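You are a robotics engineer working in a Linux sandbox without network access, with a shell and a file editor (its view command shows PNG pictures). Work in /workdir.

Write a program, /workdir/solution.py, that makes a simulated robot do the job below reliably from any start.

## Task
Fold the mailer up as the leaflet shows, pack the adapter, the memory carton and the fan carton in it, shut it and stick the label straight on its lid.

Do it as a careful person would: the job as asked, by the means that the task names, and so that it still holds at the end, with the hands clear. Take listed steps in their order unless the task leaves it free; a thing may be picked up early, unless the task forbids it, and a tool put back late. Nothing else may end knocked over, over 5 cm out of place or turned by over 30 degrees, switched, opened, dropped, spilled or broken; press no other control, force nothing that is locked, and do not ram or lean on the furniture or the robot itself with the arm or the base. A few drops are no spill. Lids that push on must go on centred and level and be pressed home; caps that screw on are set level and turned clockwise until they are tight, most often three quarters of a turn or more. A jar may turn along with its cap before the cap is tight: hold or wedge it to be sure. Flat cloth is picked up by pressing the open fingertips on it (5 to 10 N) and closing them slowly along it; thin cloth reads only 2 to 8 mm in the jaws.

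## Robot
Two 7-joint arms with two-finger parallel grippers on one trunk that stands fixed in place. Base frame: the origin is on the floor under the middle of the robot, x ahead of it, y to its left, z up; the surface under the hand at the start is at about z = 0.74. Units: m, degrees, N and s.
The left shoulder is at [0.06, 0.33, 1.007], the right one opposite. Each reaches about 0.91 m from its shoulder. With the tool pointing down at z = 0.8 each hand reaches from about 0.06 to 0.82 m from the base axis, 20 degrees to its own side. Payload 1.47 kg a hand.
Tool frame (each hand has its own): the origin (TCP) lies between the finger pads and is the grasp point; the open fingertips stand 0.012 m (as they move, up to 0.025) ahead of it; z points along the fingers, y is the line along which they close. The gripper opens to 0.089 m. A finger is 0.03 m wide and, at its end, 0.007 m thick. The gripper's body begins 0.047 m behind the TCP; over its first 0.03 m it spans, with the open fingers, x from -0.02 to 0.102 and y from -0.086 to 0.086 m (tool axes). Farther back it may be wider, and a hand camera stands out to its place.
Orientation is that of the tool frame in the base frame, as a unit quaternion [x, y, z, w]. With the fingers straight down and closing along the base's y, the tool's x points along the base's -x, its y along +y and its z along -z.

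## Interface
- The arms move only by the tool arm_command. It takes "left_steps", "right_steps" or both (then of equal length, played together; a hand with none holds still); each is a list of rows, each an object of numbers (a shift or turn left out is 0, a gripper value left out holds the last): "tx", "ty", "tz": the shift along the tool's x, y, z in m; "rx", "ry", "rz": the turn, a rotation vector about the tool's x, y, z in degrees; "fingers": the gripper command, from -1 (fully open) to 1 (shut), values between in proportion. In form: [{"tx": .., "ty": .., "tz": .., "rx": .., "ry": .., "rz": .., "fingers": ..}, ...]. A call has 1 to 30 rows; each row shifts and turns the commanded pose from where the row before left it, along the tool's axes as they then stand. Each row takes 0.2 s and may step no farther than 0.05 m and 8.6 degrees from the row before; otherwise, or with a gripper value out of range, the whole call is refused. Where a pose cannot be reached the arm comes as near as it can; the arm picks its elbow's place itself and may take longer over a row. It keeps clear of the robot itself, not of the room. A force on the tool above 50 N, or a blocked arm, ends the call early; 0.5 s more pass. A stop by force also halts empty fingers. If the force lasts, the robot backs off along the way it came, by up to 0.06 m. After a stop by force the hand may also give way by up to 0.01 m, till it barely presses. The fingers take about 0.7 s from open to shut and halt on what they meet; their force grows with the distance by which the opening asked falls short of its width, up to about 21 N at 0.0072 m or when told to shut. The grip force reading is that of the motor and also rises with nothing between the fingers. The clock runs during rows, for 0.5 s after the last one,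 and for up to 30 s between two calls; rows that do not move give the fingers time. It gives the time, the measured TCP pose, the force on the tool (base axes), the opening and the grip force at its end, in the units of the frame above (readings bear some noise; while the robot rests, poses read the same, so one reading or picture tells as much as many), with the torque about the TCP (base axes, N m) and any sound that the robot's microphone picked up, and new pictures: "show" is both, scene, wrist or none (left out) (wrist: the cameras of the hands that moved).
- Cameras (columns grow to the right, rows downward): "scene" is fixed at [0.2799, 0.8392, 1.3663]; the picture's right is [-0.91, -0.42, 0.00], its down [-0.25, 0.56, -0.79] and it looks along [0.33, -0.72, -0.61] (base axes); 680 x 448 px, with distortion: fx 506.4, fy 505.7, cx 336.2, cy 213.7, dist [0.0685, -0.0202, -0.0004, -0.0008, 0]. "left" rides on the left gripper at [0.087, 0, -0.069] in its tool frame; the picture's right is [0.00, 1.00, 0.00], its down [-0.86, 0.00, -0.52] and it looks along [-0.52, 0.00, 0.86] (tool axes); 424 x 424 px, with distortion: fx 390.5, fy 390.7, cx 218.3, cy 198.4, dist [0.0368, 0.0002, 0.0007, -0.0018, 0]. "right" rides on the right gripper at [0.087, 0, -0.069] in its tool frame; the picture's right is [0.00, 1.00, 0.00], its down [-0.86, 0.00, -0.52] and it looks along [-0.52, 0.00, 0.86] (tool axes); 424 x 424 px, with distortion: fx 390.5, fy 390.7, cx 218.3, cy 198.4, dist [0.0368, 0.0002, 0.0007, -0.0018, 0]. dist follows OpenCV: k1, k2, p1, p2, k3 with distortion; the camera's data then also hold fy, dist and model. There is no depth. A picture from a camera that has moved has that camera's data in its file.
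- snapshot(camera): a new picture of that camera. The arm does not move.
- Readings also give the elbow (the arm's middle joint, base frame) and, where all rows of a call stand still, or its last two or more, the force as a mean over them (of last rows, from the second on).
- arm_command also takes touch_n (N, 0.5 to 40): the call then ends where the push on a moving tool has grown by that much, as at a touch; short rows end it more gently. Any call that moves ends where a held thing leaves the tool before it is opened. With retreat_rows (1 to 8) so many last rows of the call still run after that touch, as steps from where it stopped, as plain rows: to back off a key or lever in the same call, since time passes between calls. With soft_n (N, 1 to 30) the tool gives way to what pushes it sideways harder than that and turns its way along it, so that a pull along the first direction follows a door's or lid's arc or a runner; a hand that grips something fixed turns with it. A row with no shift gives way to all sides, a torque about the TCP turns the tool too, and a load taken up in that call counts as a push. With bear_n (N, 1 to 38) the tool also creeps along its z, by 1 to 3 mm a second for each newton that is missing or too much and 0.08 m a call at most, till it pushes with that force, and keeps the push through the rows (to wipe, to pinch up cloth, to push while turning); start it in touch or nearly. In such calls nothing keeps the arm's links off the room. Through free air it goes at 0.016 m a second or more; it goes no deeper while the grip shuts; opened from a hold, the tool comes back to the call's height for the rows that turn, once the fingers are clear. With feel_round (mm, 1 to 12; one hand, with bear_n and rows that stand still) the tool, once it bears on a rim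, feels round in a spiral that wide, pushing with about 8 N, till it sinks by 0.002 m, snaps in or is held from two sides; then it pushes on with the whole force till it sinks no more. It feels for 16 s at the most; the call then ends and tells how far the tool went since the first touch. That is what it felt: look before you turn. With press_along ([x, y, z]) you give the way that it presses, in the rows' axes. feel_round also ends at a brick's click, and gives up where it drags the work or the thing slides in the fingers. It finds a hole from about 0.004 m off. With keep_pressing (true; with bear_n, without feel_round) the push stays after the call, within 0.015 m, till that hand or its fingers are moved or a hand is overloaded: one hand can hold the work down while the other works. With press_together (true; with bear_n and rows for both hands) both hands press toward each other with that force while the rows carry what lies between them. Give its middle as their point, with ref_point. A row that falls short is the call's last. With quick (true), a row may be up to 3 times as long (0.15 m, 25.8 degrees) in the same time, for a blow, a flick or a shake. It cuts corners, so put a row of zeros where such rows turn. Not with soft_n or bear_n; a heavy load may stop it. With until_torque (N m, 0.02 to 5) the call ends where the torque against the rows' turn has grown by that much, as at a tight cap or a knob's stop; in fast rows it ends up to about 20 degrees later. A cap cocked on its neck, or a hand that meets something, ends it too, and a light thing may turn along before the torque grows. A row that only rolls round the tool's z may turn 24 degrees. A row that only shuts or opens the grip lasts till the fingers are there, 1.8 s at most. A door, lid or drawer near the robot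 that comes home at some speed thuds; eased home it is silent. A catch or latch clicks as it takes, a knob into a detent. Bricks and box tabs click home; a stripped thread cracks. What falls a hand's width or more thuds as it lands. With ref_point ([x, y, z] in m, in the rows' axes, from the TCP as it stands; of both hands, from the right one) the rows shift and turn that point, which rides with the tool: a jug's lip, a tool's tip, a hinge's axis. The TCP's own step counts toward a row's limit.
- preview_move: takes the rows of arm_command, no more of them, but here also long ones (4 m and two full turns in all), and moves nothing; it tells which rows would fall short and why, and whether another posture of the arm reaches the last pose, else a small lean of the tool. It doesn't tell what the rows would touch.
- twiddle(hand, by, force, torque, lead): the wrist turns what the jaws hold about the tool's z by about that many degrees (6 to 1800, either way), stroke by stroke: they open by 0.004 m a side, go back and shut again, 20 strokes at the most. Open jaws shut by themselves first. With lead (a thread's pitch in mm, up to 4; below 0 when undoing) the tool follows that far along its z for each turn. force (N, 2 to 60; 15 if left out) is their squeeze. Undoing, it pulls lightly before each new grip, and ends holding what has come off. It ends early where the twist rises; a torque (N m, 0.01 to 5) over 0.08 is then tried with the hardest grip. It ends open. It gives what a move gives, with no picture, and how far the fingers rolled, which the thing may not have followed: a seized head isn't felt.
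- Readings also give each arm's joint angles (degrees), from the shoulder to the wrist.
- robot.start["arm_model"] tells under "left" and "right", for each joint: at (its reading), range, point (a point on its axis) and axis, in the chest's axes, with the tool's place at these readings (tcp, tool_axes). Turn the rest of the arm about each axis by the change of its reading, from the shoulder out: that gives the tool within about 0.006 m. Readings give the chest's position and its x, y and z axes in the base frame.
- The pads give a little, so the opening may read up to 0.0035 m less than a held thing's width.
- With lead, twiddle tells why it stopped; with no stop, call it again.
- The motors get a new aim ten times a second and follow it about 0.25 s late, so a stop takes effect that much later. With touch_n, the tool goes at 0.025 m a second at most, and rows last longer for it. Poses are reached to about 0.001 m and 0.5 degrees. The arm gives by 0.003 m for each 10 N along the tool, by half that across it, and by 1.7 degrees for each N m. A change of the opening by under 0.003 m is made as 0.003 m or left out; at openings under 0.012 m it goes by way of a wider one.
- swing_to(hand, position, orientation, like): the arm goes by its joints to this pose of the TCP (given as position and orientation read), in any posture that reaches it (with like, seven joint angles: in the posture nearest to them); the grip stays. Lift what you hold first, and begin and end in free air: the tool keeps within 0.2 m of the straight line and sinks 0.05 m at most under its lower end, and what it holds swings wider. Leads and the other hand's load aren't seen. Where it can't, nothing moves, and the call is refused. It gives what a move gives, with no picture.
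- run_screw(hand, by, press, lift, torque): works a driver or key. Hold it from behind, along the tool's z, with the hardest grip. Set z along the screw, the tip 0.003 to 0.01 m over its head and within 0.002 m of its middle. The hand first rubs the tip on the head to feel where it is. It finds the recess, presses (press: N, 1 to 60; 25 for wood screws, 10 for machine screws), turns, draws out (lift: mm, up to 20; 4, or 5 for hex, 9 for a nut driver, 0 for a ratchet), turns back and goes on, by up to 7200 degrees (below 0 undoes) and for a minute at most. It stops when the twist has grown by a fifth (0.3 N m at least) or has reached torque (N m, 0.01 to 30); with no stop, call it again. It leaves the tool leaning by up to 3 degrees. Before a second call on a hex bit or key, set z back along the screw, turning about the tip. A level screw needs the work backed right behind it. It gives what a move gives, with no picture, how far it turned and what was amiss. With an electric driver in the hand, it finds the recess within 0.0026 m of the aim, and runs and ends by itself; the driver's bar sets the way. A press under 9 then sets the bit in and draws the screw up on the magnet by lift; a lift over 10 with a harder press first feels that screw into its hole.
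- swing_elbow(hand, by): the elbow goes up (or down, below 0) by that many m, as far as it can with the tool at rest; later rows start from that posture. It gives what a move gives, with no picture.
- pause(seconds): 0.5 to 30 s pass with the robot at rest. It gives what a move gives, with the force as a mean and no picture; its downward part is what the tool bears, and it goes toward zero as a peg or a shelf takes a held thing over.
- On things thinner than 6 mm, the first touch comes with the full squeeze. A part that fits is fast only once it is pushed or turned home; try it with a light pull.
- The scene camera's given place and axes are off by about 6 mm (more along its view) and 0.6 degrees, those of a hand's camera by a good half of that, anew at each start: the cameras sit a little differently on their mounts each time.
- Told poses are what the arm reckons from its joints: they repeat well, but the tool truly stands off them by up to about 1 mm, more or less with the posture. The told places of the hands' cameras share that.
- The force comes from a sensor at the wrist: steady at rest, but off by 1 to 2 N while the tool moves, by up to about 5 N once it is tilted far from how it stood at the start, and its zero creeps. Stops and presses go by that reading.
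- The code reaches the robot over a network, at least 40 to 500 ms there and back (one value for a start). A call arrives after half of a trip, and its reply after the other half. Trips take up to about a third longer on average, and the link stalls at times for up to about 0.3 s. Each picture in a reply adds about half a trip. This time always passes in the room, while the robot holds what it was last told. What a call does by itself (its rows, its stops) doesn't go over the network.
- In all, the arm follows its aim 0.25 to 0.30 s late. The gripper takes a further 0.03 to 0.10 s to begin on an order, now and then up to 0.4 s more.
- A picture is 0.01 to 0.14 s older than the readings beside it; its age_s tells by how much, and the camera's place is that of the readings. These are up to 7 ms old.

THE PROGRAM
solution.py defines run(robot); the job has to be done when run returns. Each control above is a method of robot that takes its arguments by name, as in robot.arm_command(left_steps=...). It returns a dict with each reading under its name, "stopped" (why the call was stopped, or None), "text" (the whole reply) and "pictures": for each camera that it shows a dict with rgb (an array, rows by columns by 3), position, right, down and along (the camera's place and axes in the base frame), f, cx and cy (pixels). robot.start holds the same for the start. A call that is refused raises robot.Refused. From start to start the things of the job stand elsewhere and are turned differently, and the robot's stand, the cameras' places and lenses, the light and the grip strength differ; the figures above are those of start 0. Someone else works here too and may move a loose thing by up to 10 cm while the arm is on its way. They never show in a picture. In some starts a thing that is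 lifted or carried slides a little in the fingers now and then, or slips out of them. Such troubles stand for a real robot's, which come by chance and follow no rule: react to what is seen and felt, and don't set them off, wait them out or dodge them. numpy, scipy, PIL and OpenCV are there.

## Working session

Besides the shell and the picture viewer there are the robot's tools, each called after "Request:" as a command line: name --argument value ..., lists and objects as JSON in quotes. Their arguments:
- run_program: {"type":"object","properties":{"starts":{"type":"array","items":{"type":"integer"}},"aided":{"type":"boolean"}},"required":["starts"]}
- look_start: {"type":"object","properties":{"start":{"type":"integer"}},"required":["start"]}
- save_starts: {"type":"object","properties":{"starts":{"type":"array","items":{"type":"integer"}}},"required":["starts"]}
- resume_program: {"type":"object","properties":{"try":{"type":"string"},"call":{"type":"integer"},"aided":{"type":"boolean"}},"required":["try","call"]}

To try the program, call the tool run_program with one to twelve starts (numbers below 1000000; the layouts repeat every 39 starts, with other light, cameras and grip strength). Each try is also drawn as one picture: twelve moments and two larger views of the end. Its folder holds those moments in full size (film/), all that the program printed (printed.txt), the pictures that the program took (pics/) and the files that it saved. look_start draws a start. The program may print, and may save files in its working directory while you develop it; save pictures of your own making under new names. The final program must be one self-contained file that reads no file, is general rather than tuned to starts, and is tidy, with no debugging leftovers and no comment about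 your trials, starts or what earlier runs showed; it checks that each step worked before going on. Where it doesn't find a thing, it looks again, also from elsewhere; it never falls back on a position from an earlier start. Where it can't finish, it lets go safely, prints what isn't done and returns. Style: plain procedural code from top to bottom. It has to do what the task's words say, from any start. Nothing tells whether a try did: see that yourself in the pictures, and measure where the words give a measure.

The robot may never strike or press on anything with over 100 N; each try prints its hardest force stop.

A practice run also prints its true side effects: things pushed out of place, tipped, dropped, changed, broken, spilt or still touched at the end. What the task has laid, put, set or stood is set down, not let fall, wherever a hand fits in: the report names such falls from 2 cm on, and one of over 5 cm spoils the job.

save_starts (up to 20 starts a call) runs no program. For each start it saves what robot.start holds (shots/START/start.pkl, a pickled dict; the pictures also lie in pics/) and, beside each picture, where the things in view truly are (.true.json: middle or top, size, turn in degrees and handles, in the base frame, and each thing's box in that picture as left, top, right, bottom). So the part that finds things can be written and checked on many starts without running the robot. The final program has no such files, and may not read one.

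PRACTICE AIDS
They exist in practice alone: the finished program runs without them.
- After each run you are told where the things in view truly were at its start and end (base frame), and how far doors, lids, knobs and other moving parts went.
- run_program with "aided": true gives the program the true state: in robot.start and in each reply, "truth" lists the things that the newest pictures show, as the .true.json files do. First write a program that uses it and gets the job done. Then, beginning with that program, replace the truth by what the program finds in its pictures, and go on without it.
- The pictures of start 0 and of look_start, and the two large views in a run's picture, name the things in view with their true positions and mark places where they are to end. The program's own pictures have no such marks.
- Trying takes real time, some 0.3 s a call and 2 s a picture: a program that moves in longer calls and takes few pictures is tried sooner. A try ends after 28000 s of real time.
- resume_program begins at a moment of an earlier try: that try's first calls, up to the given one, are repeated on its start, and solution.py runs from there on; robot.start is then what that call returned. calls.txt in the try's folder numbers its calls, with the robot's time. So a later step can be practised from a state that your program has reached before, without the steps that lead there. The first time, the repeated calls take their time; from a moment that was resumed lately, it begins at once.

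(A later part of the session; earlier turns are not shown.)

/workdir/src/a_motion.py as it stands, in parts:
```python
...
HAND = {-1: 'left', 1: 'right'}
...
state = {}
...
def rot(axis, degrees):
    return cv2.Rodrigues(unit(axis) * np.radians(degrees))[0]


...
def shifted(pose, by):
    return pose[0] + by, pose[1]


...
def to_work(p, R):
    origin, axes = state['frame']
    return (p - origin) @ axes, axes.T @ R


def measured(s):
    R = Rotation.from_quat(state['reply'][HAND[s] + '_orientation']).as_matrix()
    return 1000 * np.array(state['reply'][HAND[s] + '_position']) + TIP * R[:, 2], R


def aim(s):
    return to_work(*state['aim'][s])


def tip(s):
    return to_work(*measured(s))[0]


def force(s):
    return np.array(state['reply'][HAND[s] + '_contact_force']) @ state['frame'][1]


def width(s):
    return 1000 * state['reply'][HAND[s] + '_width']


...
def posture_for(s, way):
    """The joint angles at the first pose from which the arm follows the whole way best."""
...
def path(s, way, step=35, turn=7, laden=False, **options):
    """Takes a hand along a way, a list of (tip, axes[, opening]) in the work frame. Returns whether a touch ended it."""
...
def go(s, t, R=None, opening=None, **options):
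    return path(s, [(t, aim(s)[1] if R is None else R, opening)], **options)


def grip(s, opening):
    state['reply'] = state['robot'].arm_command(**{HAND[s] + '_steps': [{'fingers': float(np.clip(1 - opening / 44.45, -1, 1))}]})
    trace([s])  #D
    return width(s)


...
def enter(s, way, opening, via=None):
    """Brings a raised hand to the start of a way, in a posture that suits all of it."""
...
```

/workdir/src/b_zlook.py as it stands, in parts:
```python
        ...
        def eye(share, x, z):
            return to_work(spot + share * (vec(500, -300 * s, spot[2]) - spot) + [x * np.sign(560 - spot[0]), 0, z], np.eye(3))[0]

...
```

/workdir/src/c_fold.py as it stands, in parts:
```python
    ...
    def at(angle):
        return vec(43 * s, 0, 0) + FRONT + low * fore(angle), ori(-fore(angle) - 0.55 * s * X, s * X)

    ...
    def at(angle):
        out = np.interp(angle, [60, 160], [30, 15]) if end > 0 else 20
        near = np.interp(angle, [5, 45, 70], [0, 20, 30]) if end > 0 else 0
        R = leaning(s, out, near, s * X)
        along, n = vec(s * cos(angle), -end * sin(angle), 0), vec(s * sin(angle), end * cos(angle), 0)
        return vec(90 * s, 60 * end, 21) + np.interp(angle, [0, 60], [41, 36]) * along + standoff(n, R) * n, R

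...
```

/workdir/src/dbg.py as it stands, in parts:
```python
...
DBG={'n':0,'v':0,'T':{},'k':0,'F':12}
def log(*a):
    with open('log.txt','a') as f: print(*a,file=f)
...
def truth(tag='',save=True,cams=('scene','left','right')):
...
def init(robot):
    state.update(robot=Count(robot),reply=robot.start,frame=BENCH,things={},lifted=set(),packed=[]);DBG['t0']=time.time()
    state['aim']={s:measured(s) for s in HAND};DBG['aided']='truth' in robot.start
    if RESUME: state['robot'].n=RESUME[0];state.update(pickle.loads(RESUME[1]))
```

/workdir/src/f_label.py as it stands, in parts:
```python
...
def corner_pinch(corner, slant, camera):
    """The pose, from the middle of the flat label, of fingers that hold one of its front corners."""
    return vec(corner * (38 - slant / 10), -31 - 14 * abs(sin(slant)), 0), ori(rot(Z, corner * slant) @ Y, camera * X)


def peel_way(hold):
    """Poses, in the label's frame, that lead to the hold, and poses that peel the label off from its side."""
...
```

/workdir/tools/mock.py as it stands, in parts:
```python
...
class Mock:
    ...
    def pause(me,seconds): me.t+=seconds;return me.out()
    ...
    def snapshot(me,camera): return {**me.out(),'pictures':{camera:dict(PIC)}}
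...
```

```bash
cd /workdir && cat > r2.py <<'E'

def run(robot):
    state.clear()
    init(robot); state['aim'] = {s: measured(s) for s in HAND}
    T = {t['name']: t for t in robot.start['truth']}
    if 'label' not in T: T = truth('', False)
    m = T['label']
    state['frame'] = (np.r_[1000 * np.array(m['centre'][:2]), 741.5], rot(Z, m['yaw']))
    def cost(how):
        return posture_for(1, sum(peel_way(corner_pinch(*how)), []))[0]
    how = min(((c, 50, k) for c in (1, -1) for k in (1, -1)), key=cost)
    log(how, m['yaw'], '%.1f' % cost(how))
    hold = corner_pinch(*how)
    lead_in, peel, lift = peel_way(hold)
    def show(tag):
        r = state['reply']; M = np.array(r['right_torque']) @ state['frame'][1]
        T={t['name']:t for t in state['robot'].snapshot(camera='right')['truth']};k='label'
        log(tag, 'e', tip(1) - aim(1)[0], 'F', (force(1)-F0).round(), 'w%.1f' % width(1), *((to_work(1000 * np.array(T[k]['centre']), np.eye(3))[0].round(), T[k]['tilt'], T[k]['yaw']-m['yaw'], T[k]['foot_top_z']) if k in T else ()))
    DBG['F'] = 99
    go(-1, aim(-1)[0] + [0, 0, 30])
    enter(1, lead_in + peel + lift, 24, lead_in[0][0] + 60 * Z)
    path(1, lead_in, step=20); F0 = force(1)
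    grip(1, 0)
    path(1, peel[:3], step=3, turn=4); show('flat')
    path(1, peel[3:4], step=3, turn=4); show('roll')
    pause(1); show('wait')
    for z in range(3, 19, 3):
        go(1, *shifted(peel[3], z * Z)); pause(0.5); show('z%d' % z)
        if z > 6 and np.linalg.norm(tip(1) - aim(1)[0]) < 1.5: break
E
./mk r2.py
```

```text
(no output)
```

Request:
run_program --starts '[59,70,77,16,43,42]' --aided true

```text
start 59: the program ran to its end; ended at 25 s after 20 calls; force stops 0; side effects: post label is still touched; picture: runs/098_start59/film.png
truly, at the start (base frame, m): mailer middle [0.546, 0.196, 0.741], turned -60.0 degrees; adapter middle [0.583, 0.45, 0.758], turned 113.0 degrees; mailer inside top [0.55, 0.198, 0.743], turned -60.0 degrees; memory carton middle [0.653, 0.48, 0.754], turned 113.0 degrees; fan carton middle [0.727, 0.512, 0.755], turned 113.0 degrees; label middle [0.635, -0.223, 0.815], turned -58.0 degrees; mailer right front ear middle [0.527, 0.051, 0.741], turned to -0.0 degrees (shut 90.0, open 0.0); mailer front wall middle [0.468, 0.151, 0.741], turned to 0.0 degrees (shut 90.0, open 0.0); mailer right outer wall middle [0.609, 0.088, 0.741], turned to -0.0 degrees (shut 90.0, open 0.0); mailer left inner wall middle [0.45, 0.364, 0.741], turned to 0.0 degrees (shut 90.0, open 0.0); mailer right wall top middle [0.626, 0.057, 0.741], turned to 0.0 degrees (shut 90.0, open 0.0); mailer left wall top middle [0.467, 0.335, 0.741], turned to 0.0 degrees (shut 90.0, open 0.0); mailer right inner wall middle [0.643, 0.028, 0.741], turned to 0.0 degrees (shut 90.0, open 0.0); mailer left outer wall middle [0.484, 0.305, 0.741], turned to -0.0 degrees (shut 90.0, open 0.0); mailer left back ear middle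 [0.566, 0.341, 0.741], turned to 0.0 degrees (shut 90.0, open 0.0); mailer left front ear middle [0.411, 0.253, 0.741], turned to -0.0 degrees (shut 90.0, open 0.0)
truly, at the end (base frame, m): mailer middle [0.546, 0.196, 0.741], turned -60.0 degrees; adapter middle [0.583, 0.45, 0.758], turned 113.0 degrees; mailer inside top [0.55, 0.198, 0.743], turned -60.0 degrees; memory carton middle [0.653, 0.48, 0.754], turned 113.0 degrees; fan carton middle [0.727, 0.512, 0.755], turned 113.0 degrees; label middle [0.635, -0.222, 0.825], turned -58.0 degrees; label feeder middle [0.667, -0.204, 0.777], turned -58.0 degrees; red plug middle [0.61, -0.42, 0.745], turned 7.0 degrees; yellow plug middle [0.657, -0.412, 0.746], turned 7.0 degrees; green plug middle [0.704, -0.406, 0.744], turned 7.0 degrees; mailer right inner wall middle [0.643, 0.028, 0.741], turned to 0.0 degrees (shut 90.0, open 0.0); mailer right front ear middle [0.527, 0.051, 0.741], turned to -0.0 degrees (shut 90.0, open 0.0); black plug middle [0.75, -0.403, 0.745], turned 7.0 degrees; mailer right wall top middle [0.626, 0.057, 0.741], turned to 0.0 degrees (shut 90.0, open 0.0); mailer right outer wall middle [0.609, 0.088, 0.741], turned to -0.0 degrees (shut 90.0, open 0.0); mailer left inner wall middle [0.45, 0.364, 0.741], turned to 0.0 degrees (shut 90.0, open 0.0)
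truly, parts that move: mailer right front ear turns from 90 (shut) to 0 (open) degrees: -0 at the start, -0 to -0 on the way, -0 at the end; mailer front wall turns from 90 (shut) to 0 (open) degrees: 0 at the start, 0 to 0 on the way, 0 at the end; mailer right outer wall turns from 90 (shut) to 0 (open) degrees: -0 at the start, -0 to -0 on the way, -0 at the end; mailer left inner wall turns from 90 (shut) to 0 (open) degrees: 0 at the start, 0 to 0 on the way, 0 at the end; mailer right wall top turns from 90 (shut) to 0 (open) degrees: 0 at the start, 0 to 0 on the way, 0 at the end; mailer left wall top turns from 90 (shut) to 0 (open) degrees: 0 at the start, 0 to 0 on the way, 0 at the end; mailer right inner wall turns from 90 (shut) to 0 (open) degrees: 0 at the start, 0 to 0 on the way, 0 at the end; mailer left outer wall turns from 90 (shut) to 0 (open) degrees: -0 at the start, -0 to -0 on the way, -0 at the end

start 70: the program ran to its end; ended at 23 s after 20 calls; force stops 0; side effects: post label is still touched; picture: runs/098_start70/film.png
truly, at the start (base frame, m): mailer middle [0.534, -0.151, 0.741], turned -101.0 degrees; adapter middle [0.592, 0.186, 0.758], turned 63.0 degrees; mailer inside top [0.538, -0.151, 0.743], turned -101.0 degrees; fan carton middle [0.732, 0.114, 0.755], turned 63.0 degrees; label middle [0.665, -0.487, 0.815], turned -64.0 degrees; mailer right front ear middle [0.424, -0.247, 0.741], turned to -0.0 degrees (shut 90.0, open 0.0); mailer right outer wall middle [0.51, -0.273, 0.741], turned to -0.0 degrees (shut 90.0, open 0.0); mailer right wall top middle [0.503, -0.307, 0.741], turned to 0.0 degrees (shut 90.0, open 0.0); mailer right inner wall middle [0.497, -0.341, 0.741], turned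 to 0.0 degrees (shut 90.0, open 0.0); mailer front wall middle [0.446, -0.133, 0.741], turned to 0.0 degrees (shut 90.0, open 0.0); mailer right back ear middle [0.599, -0.282, 0.741], turned to 0.0 degrees (shut 90.0, open 0.0); mailer back wall middle [0.623, -0.168, 0.741], turned to -0.0 degrees (shut 90.0, open 0.0); mailer right lid wing middle [0.69, -0.289, 0.741], turned to 0.0 degrees (shut 90.0, open 0.0); mailer left front ear middle [0.469, -0.019, 0.741], turned to -0.0 degrees (shut 90.0, open 0.0); mailer left outer wall middle [0.558, -0.028, 0.741], turned to -0.0 degrees (shut 90.0, open 0.0); mailer lid middle [0.71, -0.185, 0.741], turned to -0.0 degrees (shut 90.0, open 0.0)
truly, at the end (base frame, m): mailer middle [0.534, -0.151, 0.741], turned -101.0 degrees; adapter middle [0.592, 0.186, 0.758], turned 63.0 degrees; memory carton middle [0.66, 0.151, 0.754], turned 63.0 degrees; fan carton middle [0.732, 0.114, 0.755], turned 63.0 degrees; label middle [0.665, -0.487, 0.825], turned -64.0 degrees; label feeder middle [0.699, -0.471, 0.777], turned -64.0 degrees; mailer right inner wall middle [0.497, -0.341, 0.741], turned to 0.0 degrees (shut 90.0, open 0.0); mailer right back ear middle [0.599, -0.282, 0.741], turned to 0.0 degrees (shut 90.0, open 0.0); mailer right lid wing middle [0.69, -0.289, 0.741], turned to 0.0 degrees (shut 90.0, open 0.0); mailer right outer wall middle [0.51, -0.273, 0.741], turned to -0.0 degrees (shut 90.0, open 0.0); mailer back wall middle [0.623, -0.168, 0.741], turned to -0.0 degrees (shut 90.0, open 0.0); mailer lid middle [0.71, -0.185, 0.741], turned to -0.0 degrees (shut 90.0, open 0.0); mailer tuck flap middle [0.794, -0.202, 0.741], turned to -0.0 degrees (shut 90.0, open 0.0); mailer front wall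 middle [0.446, -0.133, 0.741], turned to 0.0 degrees (shut 90.0, open 0.0); mailer left lid wing middle [0.731, -0.082, 0.741], turned to 0.0 degrees (shut 90.0, open 0.0); mailer left back ear middle [0.644, -0.054, 0.741], turned to 0.0 degrees (shut 90.0, open 0.0)
truly, parts that move: mailer right front ear turns from 90 (shut) to 0 (open) degrees: -0 at the start, -0 to -0 on the way, -0 at the end; mailer right outer wall turns from 90 (shut) to 0 (open) degrees: -0 at the start, -0 to -0 on the way, -0 at the end; mailer right wall top turns from 90 (shut) to 0 (open) degrees: 0 at the start, 0 to 0 on the way, 0 at the end; mailer right inner wall turns from 90 (shut) to 0 (open) degrees: 0 at the start, 0 to 0 on the way, 0 at the end; mailer front wall turns from 90 (shut) to 0 (open) degrees: 0 at the start, 0 to 0 on the way, 0 at the end; mailer right back ear turns from 90 (shut) to 0 (open) degrees: 0 at the start, 0 to 0 on the way, 0 at the end; mailer back wall turns from 90 (shut) to 0 (open) degrees: -0 at the start, -0 to -0 on the way, -0 at the end; mailer right lid wing turns from 90 (shut) to 0 (open) degrees: 0 at the start, 0 to 0 on the way, 0 at the end

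start 77: the program ran to its end; ended at 22 s after 20 calls; force stops 0; side effects: post label is still touched; picture: runs/098_start77/film.png
truly, at the start (base frame, m): mailer middle [0.506, 0.101, 0.741], turned -84.0 degrees; adapter middle [0.771, 0.321, 0.758], turned -97.0 degrees; mailer inside top [0.51, 0.102, 0.743], turned -84.0 degrees; memory carton middle [0.695, 0.33, 0.754], turned -97.0 degrees; fan carton middle [0.615, 0.339, 0.755], turned -97.0 degrees; label middle [0.563, -0.314, 0.815], turned -62.0 degrees; mailer left inner wall middle [0.487, 0.295, 0.741], turned to 0.0 degrees (shut 90.0, open 0.0); mailer left wall top middle [0.491, 0.261, 0.741], turned to 0.0 degrees (shut 90.0, open 0.0); mailer right inner wall middle [0.525, -0.092, 0.741], turned to 0.0 degrees (shut 90.0, open 0.0); mailer right wall top middle [0.522, -0.058, 0.741], turned to 0.0 degrees (shut 90.0, open 0.0); mailer right front ear middle [0.429, -0.023, 0.741], turned to -0.0 degrees (shut 90.0, open 0.0); mailer left outer wall middle [0.494, 0.226, 0.741], turned to -0.0 degrees (shut 90.0, open 0.0); mailer right outer wall middle [0.519, -0.023, 0.741], turned to -0.0 degrees (shut 90.0, open 0.0); mailer left front ear middle [0.406, 0.208, 0.741], turned to -0.0 degrees (shut 90.0, open 0.0); mailer left back ear middle [0.584, 0.226, 0.741], turned to 0.0 degrees (shut 90.0, open 0.0); grey work tray middle [0.689, 0.331, 0.744], turned -97.0 degrees
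truly, at the end (base frame, m): mailer middle [0.506, 0.101, 0.741], turned -84.0 degrees; adapter middle [0.771, 0.321, 0.758], turned -97.0 degrees; mailer inside top [0.51, 0.102, 0.743], turned -84.0 degrees; memory carton middle [0.695, 0.33, 0.754], turned -97.0 degrees; fan carton middle [0.615, 0.339, 0.755], turned -97.0 degrees; label middle [0.563, -0.313, 0.824], turned -62.0 degrees; label feeder middle [0.596, -0.296, 0.777], turned -62.0 degrees; mailer right inner wall middle [0.525, -0.092, 0.741], turned to 0.0 degrees (shut 90.0, open 0.0); mailer right wall top middle [0.522, -0.058, 0.741], turned to 0.0 degrees (shut 90.0, open 0.0); black plug middle [0.589, -0.53, 0.745], turned -2.0 degrees; mailer right outer wall middle [0.519, -0.023, 0.741], turned to -0.0 degrees (shut 90.0, open 0.0); mailer right front ear middle [0.429, -0.023, 0.741], turned to -0.0 degrees (shut 90.0, open 0.0); mailer left inner wall middle [0.487, 0.295, 0.741], turned to 0.0 degrees (shut 90.0, open 0.0); mailer left wall top middle [0.491, 0.261, 0.741], turned to 0.0 degrees (shut 90.0, open 0.0); mailer right back ear middle [0.606, -0.005, 0.741], turned to 0.0 degrees (shut 90.0, open 0.0); mailer left outer wall middle [0.494, 0.226, 0.741], turned to -0.0 degrees (shut 90.0, open 0.0)
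truly, parts that move: mailer left inner wall turns from 90 (shut) to 0 (open) degrees: 0 at the start, 0 to 0 on the way, 0 at the end; mailer left wall top turns from 90 (shut) to 0 (open) degrees: 0 at the start, 0 to 0 on the way, 0 at the end; mailer right inner wall turns from 90 (shut) to 0 (open) degrees: 0 at the start, 0 to 0 on the way, 0 at the end; mailer right wall top turns from 90 (shut) to 0 (open) degrees: 0 at the start, 0 to 0 on the way, 0 at the end; mailer right front ear turns from 90 (shut) to 0 (open) degrees: -0 at the start, -0 to -0 on the way, -0 at the end; mailer left outer wall turns from 90 (shut) to 0 (open) degrees: -0 at the start, -0 to -0 on the way, -0 at the end; mailer right outer wall turns from 90 (shut) to 0 (open) degrees: -0 at the start, -0 to -0 on the way, -0 at the end; mailer left front ear turns from 90 (shut) to 0 (open) degrees: -0 at the start, -0 to -0 on the way, -0 at the end

start 16: the program ran to its end; ended at 25 s after 20 calls; force stops 0; side effects: post label is still touched; picture: runs/098_start16/film.png
truly, at the start (base frame, m): mailer middle [0.572, -0.24, 0.741], turned -107.0 degrees; adapter middle [0.826, 0.079, 0.758], turned -102.0 degrees; mailer inside top [0.575, -0.241, 0.743], turned -107.0 degrees; memory carton middle [0.752, 0.095, 0.754], turned -102.0 degrees; fan carton middle [0.673, 0.113, 0.755], turned -102.0 degrees; label middle [0.601, -0.535, 0.815], turned -81.0 degrees; mailer right front ear middle [0.452, -0.324, 0.741], turned to -0.0 degrees (shut 90.0, open 0.0); mailer front wall middle [0.485, -0.213, 0.741], turned to 0.0 degrees (shut 90.0, open 0.0); mailer right outer wall middle [0.534, -0.359, 0.741], turned to -0.0 degrees (shut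 90.0, open 0.0); mailer right wall top middle [0.524, -0.392, 0.741], turned to 0.0 degrees (shut 90.0, open 0.0); mailer right inner wall middle [0.514, -0.425, 0.741], turned to 0.0 degrees (shut 90.0, open 0.0); mailer right back ear middle [0.622, -0.377, 0.741], turned to 0.0 degrees (shut 90.0, open 0.0); mailer left front ear middle [0.521, -0.102, 0.741], turned to -0.0 degrees (shut 90.0, open 0.0); mailer back wall middle [0.658, -0.267, 0.741], turned to -0.0 degrees (shut 90.0, open 0.0); mailer left outer wall middle [0.609, -0.12, 0.741], turned to -0.0 degrees (shut 90.0, open 0.0); mailer left wall top middle [0.619, -0.087, 0.741], turned to 0.0 degrees (shut 90.0, open 0.0)
truly, at the end (base frame, m): mailer middle [0.572, -0.24, 0.741], turned -107.0 degrees; adapter middle [0.826, 0.079, 0.758], turned -102.0 degrees; mailer inside top [0.575, -0.241, 0.743], turned -107.0 degrees; memory carton middle [0.752, 0.095, 0.754], turned -102.0 degrees; fan carton middle [0.673, 0.113, 0.755], turned -102.0 degrees; label middle [0.601, -0.535, 0.825], turned -80.0 degrees; mailer right inner wall middle [0.514, -0.425, 0.741], turned to 0.0 degrees (shut 90.0, open 0.0); label feeder middle [0.638, -0.529, 0.777], turned -81.0 degrees; mailer right wall top middle [0.524, -0.392, 0.741], turned to 0.0 degrees (shut 90.0, open 0.0); mailer right outer wall middle [0.534, -0.359, 0.741], turned to -0.0 degrees (shut 90.0, open 0.0); mailer right back ear middle [0.622, -0.377, 0.741], turned to 0.0 degrees (shut 90.0, open 0.0); mailer right front ear middle [0.452, -0.324, 0.741], turned to -0.0 degrees (shut 90.0, open 0.0); mailer right lid wing middle [0.712, -0.394, 0.741], turned to 0.0 degrees (shut 90.0, open 0.0); yellow plug middle [0.488,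 -0.744, 0.746], turned -11.0 degrees; red plug middle [0.442, -0.737, 0.745], turned -11.0 degrees; mailer back wall middle [0.658, -0.267, 0.741], turned to -0.0 degrees (shut 90.0, open 0.0)
truly, parts that move: mailer right front ear turns from 90 (shut) to 0 (open) degrees: -0 at the start, -0 to -0 on the way, -0 at the end; mailer front wall turns from 90 (shut) to 0 (open) degrees: 0 at the start, 0 to 0 on the way, 0 at the end; mailer right outer wall turns from 90 (shut) to 0 (open) degrees: -0 at the start, -0 to -0 on the way, -0 at the end; mailer right wall top turns from 90 (shut) to 0 (open) degrees: 0 at the start, 0 to 0 on the way, 0 at the end; mailer right inner wall turns from 90 (shut) to 0 (open) degrees: 0 at the start, 0 to 0 on the way, 0 at the end; mailer right back ear turns from 90 (shut) to 0 (open) degrees: 0 at the start, 0 to 0 on the way, 0 at the end; mailer left front ear turns from 90 (shut) to 0 (open) degrees: -0 at the start, -0 to -0 on the way, -0 at the end; mailer back wall turns from 90 (shut) to 0 (open) degrees: -0 at the start, -0 to -0 on the way, -0 at the end

start 43: the program ran to its end; ended at 27 s after 20 calls; force stops 0; side effects: post label is still touched; picture: runs/098_start43/film.png
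truly, at the start (base frame, m): mailer middle [0.44, 0.252, 0.741], turned -107.0 degrees; adapter middle [0.477, 0.554, 0.758], turned -69.0 degrees; mailer inside top [0.443, 0.25, 0.743], turned -107.0 degrees; memory carton middle [0.406, 0.528, 0.754], turned -69.0 degrees; fan carton middle [0.33, 0.499, 0.755], turned -69.0 degrees; label middle [0.504, -0.14, 0.815], turned -74.0 degrees; mailer right inner wall middle [0.383, 0.066, 0.741], turned to 0.0 degrees (shut 90.0, open 0.0); mailer right back ear middle [0.491, 0.114, 0.741], turned to 0.0 degrees (shut 90.0, open 0.0); mailer right wall top middle [0.393, 0.099, 0.741], turned to 0.0 degrees (shut 90.0, open 0.0); label feeder middle [0.54, -0.13, 0.777], turned -74.0 degrees; mailer right outer wall middle [0.403, 0.132, 0.741], turned to -0.0 degrees (shut 90.0, open 0.0); mailer right lid wing middle [0.581, 0.098, 0.741], turned to 0.0 degrees (shut 90.0, open 0.0); mailer right front ear middle [0.32, 0.167, 0.741], turned to -0.0 degrees (shut 90.0, open 0.0); mailer back wall middle [0.526, 0.225, 0.741], turned to -0.0 degrees (shut 90.0, open 0.0); mailer lid middle [0.611, 0.199, 0.741], turned to -0.0 degrees (shut 90.0, open 0.0); grey work tray middle [0.4, 0.526, 0.744], turned -69.0 degrees
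truly, at the end (base frame, m): mailer middle [0.44, 0.252, 0.741], turned -107.0 degrees; adapter middle [0.477, 0.554, 0.758], turned -69.0 degrees; mailer inside top [0.443, 0.25, 0.743], turned -107.0 degrees; memory carton middle [0.406, 0.528, 0.754], turned -69.0 degrees; fan carton middle [0.33, 0.499, 0.755], turned -69.0 degrees; label middle [0.504, -0.14, 0.824], turned -74.0 degrees; label feeder middle [0.54, -0.13, 0.777], turned -74.0 degrees; yellow plug middle [0.529, -0.364, 0.746], turned 10.0 degrees; green plug middle [0.575, -0.355, 0.744], turned 10.0 degrees; black plug middle [0.621, -0.349, 0.745], turned 10.0 degrees; mailer right inner wall middle [0.383, 0.066, 0.741], turned to 0.0 degrees (shut 90.0, open 0.0); mailer right wall top middle [0.393, 0.099, 0.741], turned to 0.0 degrees (shut 90.0, open 0.0); mailer right back ear middle [0.491, 0.114, 0.741], turned to 0.0 degrees (shut 90.0, open 0.0); mailer right lid wing middle [0.581, 0.098, 0.741], turned to 0.0 degrees (shut 90.0, open 0.0); mailer right outer wall middle [0.403, 0.132, 0.741], turned to -0.0 degrees (shut 90.0, open 0.0); grey work tray middle [0.4, 0.526, 0.744], turned -69.0 degrees
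truly, parts that move: mailer right inner wall turns from 90 (shut) to 0 (open) degrees: 0 at the start, 0 to 0 on the way, 0 at the end; mailer right back ear turns from 90 (shut) to 0 (open) degrees: 0 at the start, 0 to 0 on the way, 0 at the end; mailer right wall top turns from 90 (shut) to 0 (open) degrees: 0 at the start, 0 to 0 on the way, 0 at the end; mailer right outer wall turns from 90 (shut) to 0 (open) degrees: -0 at the start, -0 to -0 on the way, -0 at the end; mailer right lid wing turns from 90 (shut) to 0 (open) degrees: 0 at the start, 0 to 0 on the way, 0 at the end; mailer right front ear turns from 90 (shut) to 0 (open) degrees: -0 at the start, -0 to -0 on the way, -0 at the end; mailer back wall turns from 90 (shut) to 0 (open) degrees: -0 at the start, -0 to -0 on the way, -0 at the end; mailer lid turns from 90 (shut) to 0 (open) degrees: -0 at the start, -0 to -0 on the way, -0 at the end

start 42: the program ran to its end; ended at 28 s after 20 calls; force stops 0; side effects: post label is still touched; picture: runs/098_start42/film.png
truly, at the start (base frame, m): mailer middle [0.541, -0.109, 0.741], turned -98.0 degrees; adapter middle [0.889, 0.161, 0.758], turned -111.0 degrees; mailer inside top [0.545, -0.11, 0.743], turned -98.0 degrees; memory carton middle [0.818, 0.189, 0.754], turned -111.0 degrees; fan carton middle [0.743, 0.217, 0.755], turned -111.0 degrees; label middle [0.658, -0.451, 0.815], turned -110.0 degrees; mailer left inner wall middle [0.57, 0.083, 0.741], turned to 0.0 degrees (shut 90.0, open 0.0); mailer left wall top middle [0.565, 0.049, 0.741], turned to 0.0 degrees (shut 90.0, open 0.0); mailer right front ear middle [0.436, -0.211, 0.741], turned to -0.0 degrees (shut 90.0, open 0.0); mailer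 left front ear middle [0.47, 0.019, 0.741], turned to -0.0 degrees (shut 90.0, open 0.0); mailer left outer wall middle [0.559, 0.014, 0.741], turned to -0.0 degrees (shut 90.0, open 0.0); mailer right outer wall middle [0.523, -0.233, 0.741], turned to -0.0 degrees (shut 90.0, open 0.0); mailer front wall middle [0.452, -0.096, 0.741], turned to 0.0 degrees (shut 90.0, open 0.0); mailer right wall top middle [0.517, -0.267, 0.741], turned to 0.0 degrees (shut 90.0, open 0.0); mailer right inner wall middle [0.512, -0.301, 0.741], turned to 0.0 degrees (shut 90.0, open 0.0); mailer left back ear middle [0.646, -0.007, 0.741], turned to 0.0 degrees (shut 90.0, open 0.0)
truly, at the end (base frame, m): mailer middle [0.541, -0.109, 0.741], turned -98.0 degrees; adapter middle [0.889, 0.161, 0.758], turned -111.0 degrees; mailer inside top [0.545, -0.11, 0.743], turned -98.0 degrees; memory carton middle [0.818, 0.189, 0.754], turned -111.0 degrees; fan carton middle [0.743, 0.217, 0.755], turned -111.0 degrees; label middle [0.658, -0.451, 0.825], turned -111.0 degrees; label feeder middle [0.692, -0.464, 0.777], turned -110.0 degrees; mailer right inner wall middle [0.512, -0.301, 0.741], turned to 0.0 degrees (shut 90.0, open 0.0); mailer right wall top middle [0.517, -0.267, 0.741], turned to 0.0 degrees (shut 90.0, open 0.0); mailer right back ear middle [0.612, -0.237, 0.741], turned to 0.0 degrees (shut 90.0, open 0.0); mailer right outer wall middle [0.523, -0.233, 0.741], turned to -0.0 degrees (shut 90.0, open 0.0); mailer right lid wing middle [0.704, -0.24, 0.741], turned to 0.0 degrees (shut 90.0, open 0.0); mailer left inner wall middle [0.57, 0.083, 0.741], turned to 0.0 degrees (shut 90.0, open 0.0); mailer right front ear middle [0.436, -0.211, 0.741],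 turned to -0.0 degrees (shut 90.0, open 0.0); mailer left wall top middle [0.565, 0.049, 0.741], turned to 0.0 degrees (shut 90.0, open 0.0); mailer left front ear middle [0.47, 0.019, 0.741], turned to -0.0 degrees (shut 90.0, open 0.0)
truly, parts that move: mailer left inner wall turns from 90 (shut) to 0 (open) degrees: 0 at the start, 0 to 0 on the way, 0 at the end; mailer left wall top turns from 90 (shut) to 0 (open) degrees: 0 at the start, 0 to 0 on the way, 0 at the end; mailer right front ear turns from 90 (shut) to 0 (open) degrees: -0 at the start, -0 to -0 on the way, -0 at the end; mailer left front ear turns from 90 (shut) to 0 (open) degrees: -0 at the start, -0 to -0 on the way, -0 at the end; mailer left outer wall turns from 90 (shut) to 0 (open) degrees: -0 at the start, -0 to -0 on the way, -0 at the end; mailer right outer wall turns from 90 (shut) to 0 (open) degrees: -0 at the start, -0 to -0 on the way, -0 at the end; mailer front wall turns from 90 (shut) to 0 (open) degrees: 0 at the start, 0 to 0 on the way, 0 at the end; mailer right wall top turns from 90 (shut) to 0 (open) degrees: 0 at the start, 0 to 0 on the way, 0 at the end
```

```bash
cd /workdir && ./lg 40
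```

```text
--- 098_start16
(-1, 50, -1) -81.0 1.0
flat e [-0.4 0.4 -0.7] F [1 3 0] w0.4 [0 0 74] 0 0.0 [0.814, 0.818]
roll e [-0.3 0.5 -0.7] F [0 0 0] w0.4 [1 0 78] 0 0.0 [0.814, 0.825]
wait e [-0.3 0.5 -0.3] F [1 0 0] w0.4 [1 0 78] 1 0.0 [0.814, 0.825]
z3 e [-0.1 0.6 -0.8] F [1 0 0] w0.4 [1 0 80] 6 0.0 [0.814, 0.828]
z6 e [0.3 0.4 -0.6] F [2 0 0] w0.4 [1 1 80] 11 0.0 [0.814, 0.831]
z9 e [-0.4 -0.1 -0.1] F [0 0 0] w0.4 [0 0 84] 10 1.0 [0.815, 0.834]
--- 098_start42
(1, 50, -1) -110.0 1.6
flat e [0.3 0.6 -1.1] F [-1 3 0] w0.5 [0 0 74] 0 0.0 [0.814, 0.818]
roll e [0.4 0.4 0.6] F [1 -1 -1] w0.5 [0 0 78] 3 0.0 [0.814, 0.826]
wait e [0.5 0.3 0] F [0 0 -1] w0.5 [0 0 78] 2 0.0 [0.814, 0.826]
z3 e [0.1 0.3 0.1] F [-1 0 -1] w0.5 [0 0 80] 8 0.0 [0.814, 0.829]
z6 e [-0.1 0.4 -0.5] F [-1 0 0] w0.5 [-1 0 82] 12 0.0 [0.814, 0.831]
z9 e [0.5 0.3 -0.2] F [0 0 0] w0.5 [0 0 84] 10 -1.0 [0.815, 0.835]
--- 098_start43
(1, 50, -1) -74.0 1.2
flat e [0.6 0.7 0.1] F [-2 1 1] w0.4 [0 0 74] 0 0.0 [0.814, 0.818]
roll e [0.2 0.5 -0.3] F [0 1 1] w0.4 [0 0 78] 0 0.0 [0.814, 0.824]
wait e [0.2 0.4 -0.4] F [0 0 0] w0.4 [0 0 78] 0 0.0 [0.814, 0.824]
z3 e [0.2 0.5 -0.3] F [0 0 0] w0.4 [0 0 80] 5 0.0 [0.814, 0.827]
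z6 e [-0.3 0.6 0.2] F [-2 2 0] w0.4 [-1 0 80] 11 0.0 [0.814, 0.831]
z9 e [0.1 -0.1 0.1] F [0 0 0] w0.4 [0 0 82] 9 0.0 [0.815, 0.834]
--- 098_start59
(-1, 50, -1) -58.0 1.2
flat e [0 0.3 -0.6] F [1 2 0] w0.3 [0 0 74] 0 0.0 [0.814, 0.818]
roll e [-0.1 0.3 0.2] F [0 0 0] w0.3 [1 0 78] 2 0.0 [0.814, 0.825]
wait e [-0.1 0.3 -0.2] F [1 0 0] w0.3 [1 0 78] 2 0.0 [0.814, 0.825]
z3 e [0.3 0.4 0] F [1 0 0] w0.3 [1 0 80] 7 0.0 [0.814, 0.829]
z6 e [-1.1 -0.1 -0.5] F [0 0 0] w0.3 [0 0 82] 8 0.0 [0.815, 0.831]
z9 e [-1.1 0 0] F [0 0 0] w0.3 [-1 1 84] 10 0.0 [0.815, 0.834]
--- 098_start70
(-1, 50, 1) -64.0 2.6
flat e [-0.2 0.1 -1] F [-1 0 0] w0.4 [0 0 74] 0 0.0 [0.814, 0.818]
roll e [-0.3 0.1 -0.8] F [0 0 0] w0.4 [0 1 78] 0 0.0 [0.814, 0.825]
wait e [-0.2 0.1 -0.2] F [0 0 0] w0.4 [0 1 78] 2 0.0 [0.814, 0.826]
z3 e [-0.1 0.3 -0.2] F [1 0 0] w0.4 [0 1 80] 7 0.0 [0.814, 0.828]
z6 e [0.3 0 -0.4] F [1 0 0] w0.4 [1 0 82] 12 0.0 [0.814, 0.831]
z9 e [-0.8 -0.2 0] F [0 0 0] w0.4 [0 0 84] 10 0.0 [0.815, 0.835]
--- 098_start77
(-1, 50, -1) -62.0 1.5
flat e [0 0.7 -0.4] F [2 2 1] w0.3 [0 0 74] 0 0.0 [0.814, 0.818]
roll e [-0.1 0.4 -0.3] F [0 2 0] w0.3 [0 1 78] 1 0.0 [0.814, 0.825]
wait e [-0.1 0.4 -0.5] F [-1 2 1] w0.3 [0 1 78] 1 0.0 [0.814, 0.825]
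z3 e [-0.1 0.5 -0.5] F [0 0 0] w0.3 [0 1 80] 6 0.0 [0.814, 0.828]
z6 e [-0.7 -0.1 -0.5] F [0 0 0] w0.3 [-1 0 82] 8 0.0 [0.815, 0.831]
z9 e [-0.5 0 -0.4] F [0 0 0] w0.3 [-1 0 82] 10 0.0 [0.815, 0.834]
```

```bash
cd /workdir && ./ed <<'E'
@f_
[at(20), at(12), at(3), peeled, shifted(peeled, 10 * Z)]
=>
[at(20), at(12), at(3)] + [shifted(peeled, z * Z) for z in (0, 5, 10)]
@f_
    path(1, peel, step=3, turn=4)
=>
    path(1, peel[:2], step=3, turn=4)
    for pose in peel[2:]:  # the glue lets go slowly
        go(1, *pose, step=3, turn=4)
        pause(1)
E
./lg 70 095_start63 | sed -n '18,48p'; ./lg 80 095_start85 | head -60
```

```text
c317 box [505 -72] -90.8 sh0.98 L=2/ ROW=92/ RWT=96/ 
== fold_side c317 0.4/-0.2/99 2.7/-0.0/98 w9.2
pre 0.78 [-0.9 -0.9 0]
c352 box [506 -72] -90.9 sh0.94 
c359 adapter 0.87 [-50 -1 29] 90 err [0 0 0] 0.0
== pack_next c359 0.4/-0.3/100
c394 box [506 -71] -90.8 sh0.97 
c401 memory carton 1.00 [-7 1 21] 90 err [0 0 0] 0.0
== pack_next c401 0.1/-0.2/99
TROUBLE c418 the fingers did not get round the fan carton pack_next bring 0.2/-0.2/100
 # 1 trouble 
c433 box [506 -71] -90.8 sh0.98 BW=90/ FW=90/ 
c465 box [506 -71] -90.8 sh0.98 
c472 fan carton 1.00 [40 0 21] 88 err [0 0 0] 0.0
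== pack_next c472 0.1/-0.1/99
c512 box [505 -72] -90.9 sh0.99 L=1/ LLW=105/ TF=71/ 
== bend_lid c512 0.2/-0.2/94
c541 box [506 -73] -90.8 sh0.97 L=0/ RLW=99/ TF=73/ 
== bend_lid c541 0.8/-0.0/100
c568 box [510 -74] -90.9 sh1.00 L=97/ 
== shut_lid c568 0.6/-0.3/100
c580 label 0.74 [429 -55 77] -9 err [0 0 0] 0.0
hold (1, 50, 1) 4.0
peeled [0.5 -0.5 -0.3] 0.4
== lay_label c606 0.4/-0.5/100
c663 box [520 -72] -89.7 sh1.00 L=99/ 
 # 2 end 
c669 label 1.00 [21 -2 66] 180 err [0 0 0] 0.0
== smooth_label c671
--- 095_start85
c44 box [584 12] -89.4 sh0.96 edge 470 0 7.4
== survey c46
c98 box [584 12] -89.4 sh0.98 
c120 box [524 0] -89.8 sh0.98 
enter -1 cost 7.4 [-22 -14 17 119 -146 -45 63]
 SHORT ['left hand out of reach, approached as far as the arm can: row 8 (row 8: the arm is stretched; short by 0.014 m and 5.0 degrees)'] [array([-152., -68., 140., 26., -127., -88., 102])]
TROUBLE c131 an arm fell short of its aim crease_walls path 0.8/-0.1/99 0.2/0.0/98
 # 1 trouble 
 SHORT ['left hand out of reach, approached as far as the arm can: row 1 (row 1: joint 6 at its end (1 is at the shoulder); short by 0.011 m and 0.0 degrees)'] [array([-152., -67., 134., 24., -122., -91., 102])]
c147 box [586 1] -111.5 sh0.96 BW=35/ FW=0/ 
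c155 box [586 2] -111.5 sh0.96 
c177 box [524 2] -94.8 sh0.94 
enter 1 cost 7.5 [46 -48 -31 152 -33 36 -53]
c207 box [560 36] -89.8 sh0.96 BW=37/ FW=65/ 
== crease_walls c207 0.6/-0.0/95 0.8/-0.3/94
c243 box [557 37] -88.8 sh0.92 BW=93/ FW=64/ LBE=-23/ RBE=-22/ 
== overbend_back c243 0.3/0.2/94
 c284 l [-87 -20 71] F [0 0 2] w0.0 click, click
c298 box [561 49] -90.2 sh0.92 L=1/ LOW=90/ LWT=92/ 
== fold_side c298 1.1/0.1/92 0.3/0.3/89 w9.1
enter 1 cost 6.4 [51 -3 -40 110 29 69 91]
 c335 r [87 -20 72] F [0 0 1] w0.0 click, click
c351 box [561 20] -90.0 sh0.90 L=5/ ROW=91/ RWT=91/ 
== fold_side c351 0.5/-0.0/92 2.5/-0.3/91 w9.1
pre 0.85 [0.6 -0.8 0]
c386 box [561 21] -90.1 sh0.91 
c393 adapter 0.83 [-49 2 28] 90 err [0 0 0] 0.0
== pack_next c393 0.1/0.3/89
TROUBLE c413 a thing slipped out of the fingers pack_next bring path 0.2/0.1/90
 # 2 trouble 
c428 box [561 21] -90.1 sh0.90 BW=90/ FW=91/ 
c435 memory carton 0.41 [-47 -10 58] 90 err [0 0 0] 0.0
c439 memory carton 0.50 [-241 -2 24] 132 err [0 0 0] 0.0
set [14 -1 11.6] [14.3 0 7.6] 39.5 8.8
c475 box [562 21] -90.1 sh0.90 
c482 memory carton 1.00 [-6 0 20] 90 err [0 0 0] 0.0
== pack_next c482 0.6/0.1/92
enter -1 cost 8.8 [-12 20 9 98 -24 17 25]
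c531 box [562 19] -90.0 sh0.91 
c538 fan carton 1.00 [40 1 21] 90 err [0 0 0] 0.0
== pack_next c538 0.2/0.1/90
c578 box [562 19] -89.9 sh0.99 L=1/ LLW=94/ TF=71/ 
== bend_lid c578 0.3/-0.1/84
c607 box [564 19] -90.2 sh1.00 L=-1/ RLW=99/ TF=72/ 
== bend_lid c607 0.9/-0.1/99
c635 box [568 19] -90.1 sh1.00 L=83/ 
== shut_lid c635 0.3/0.3/100
hold (-1, 25, -1) 5.1
peeled [-0.6 -0.7 -0.3] 0.4
== lay_label c673 1.0/-0.1/100
c730 box [581 25] -88.3 sh1.00 L=84/ 
 # 3 end 
c736 label 1.00 [20 0 66] -180 err [0 0 0] 0.0
== smooth_label c738
```

View /workdir/runs/095_start63/s01_trouble.png

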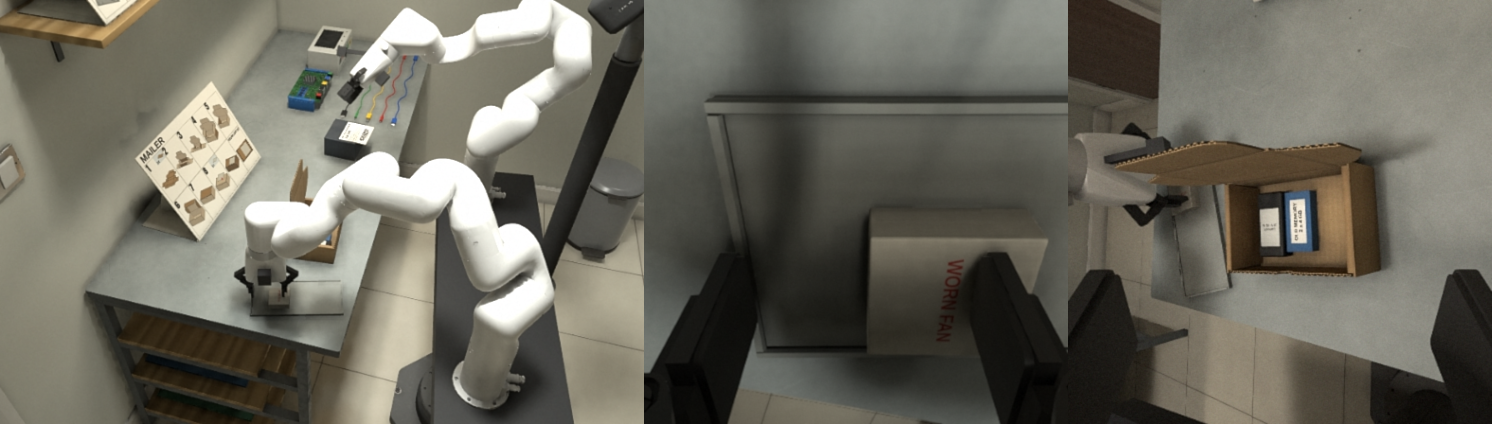

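```bash
cd /workdir && ./mk r1.py
```

```text
(no output)
```

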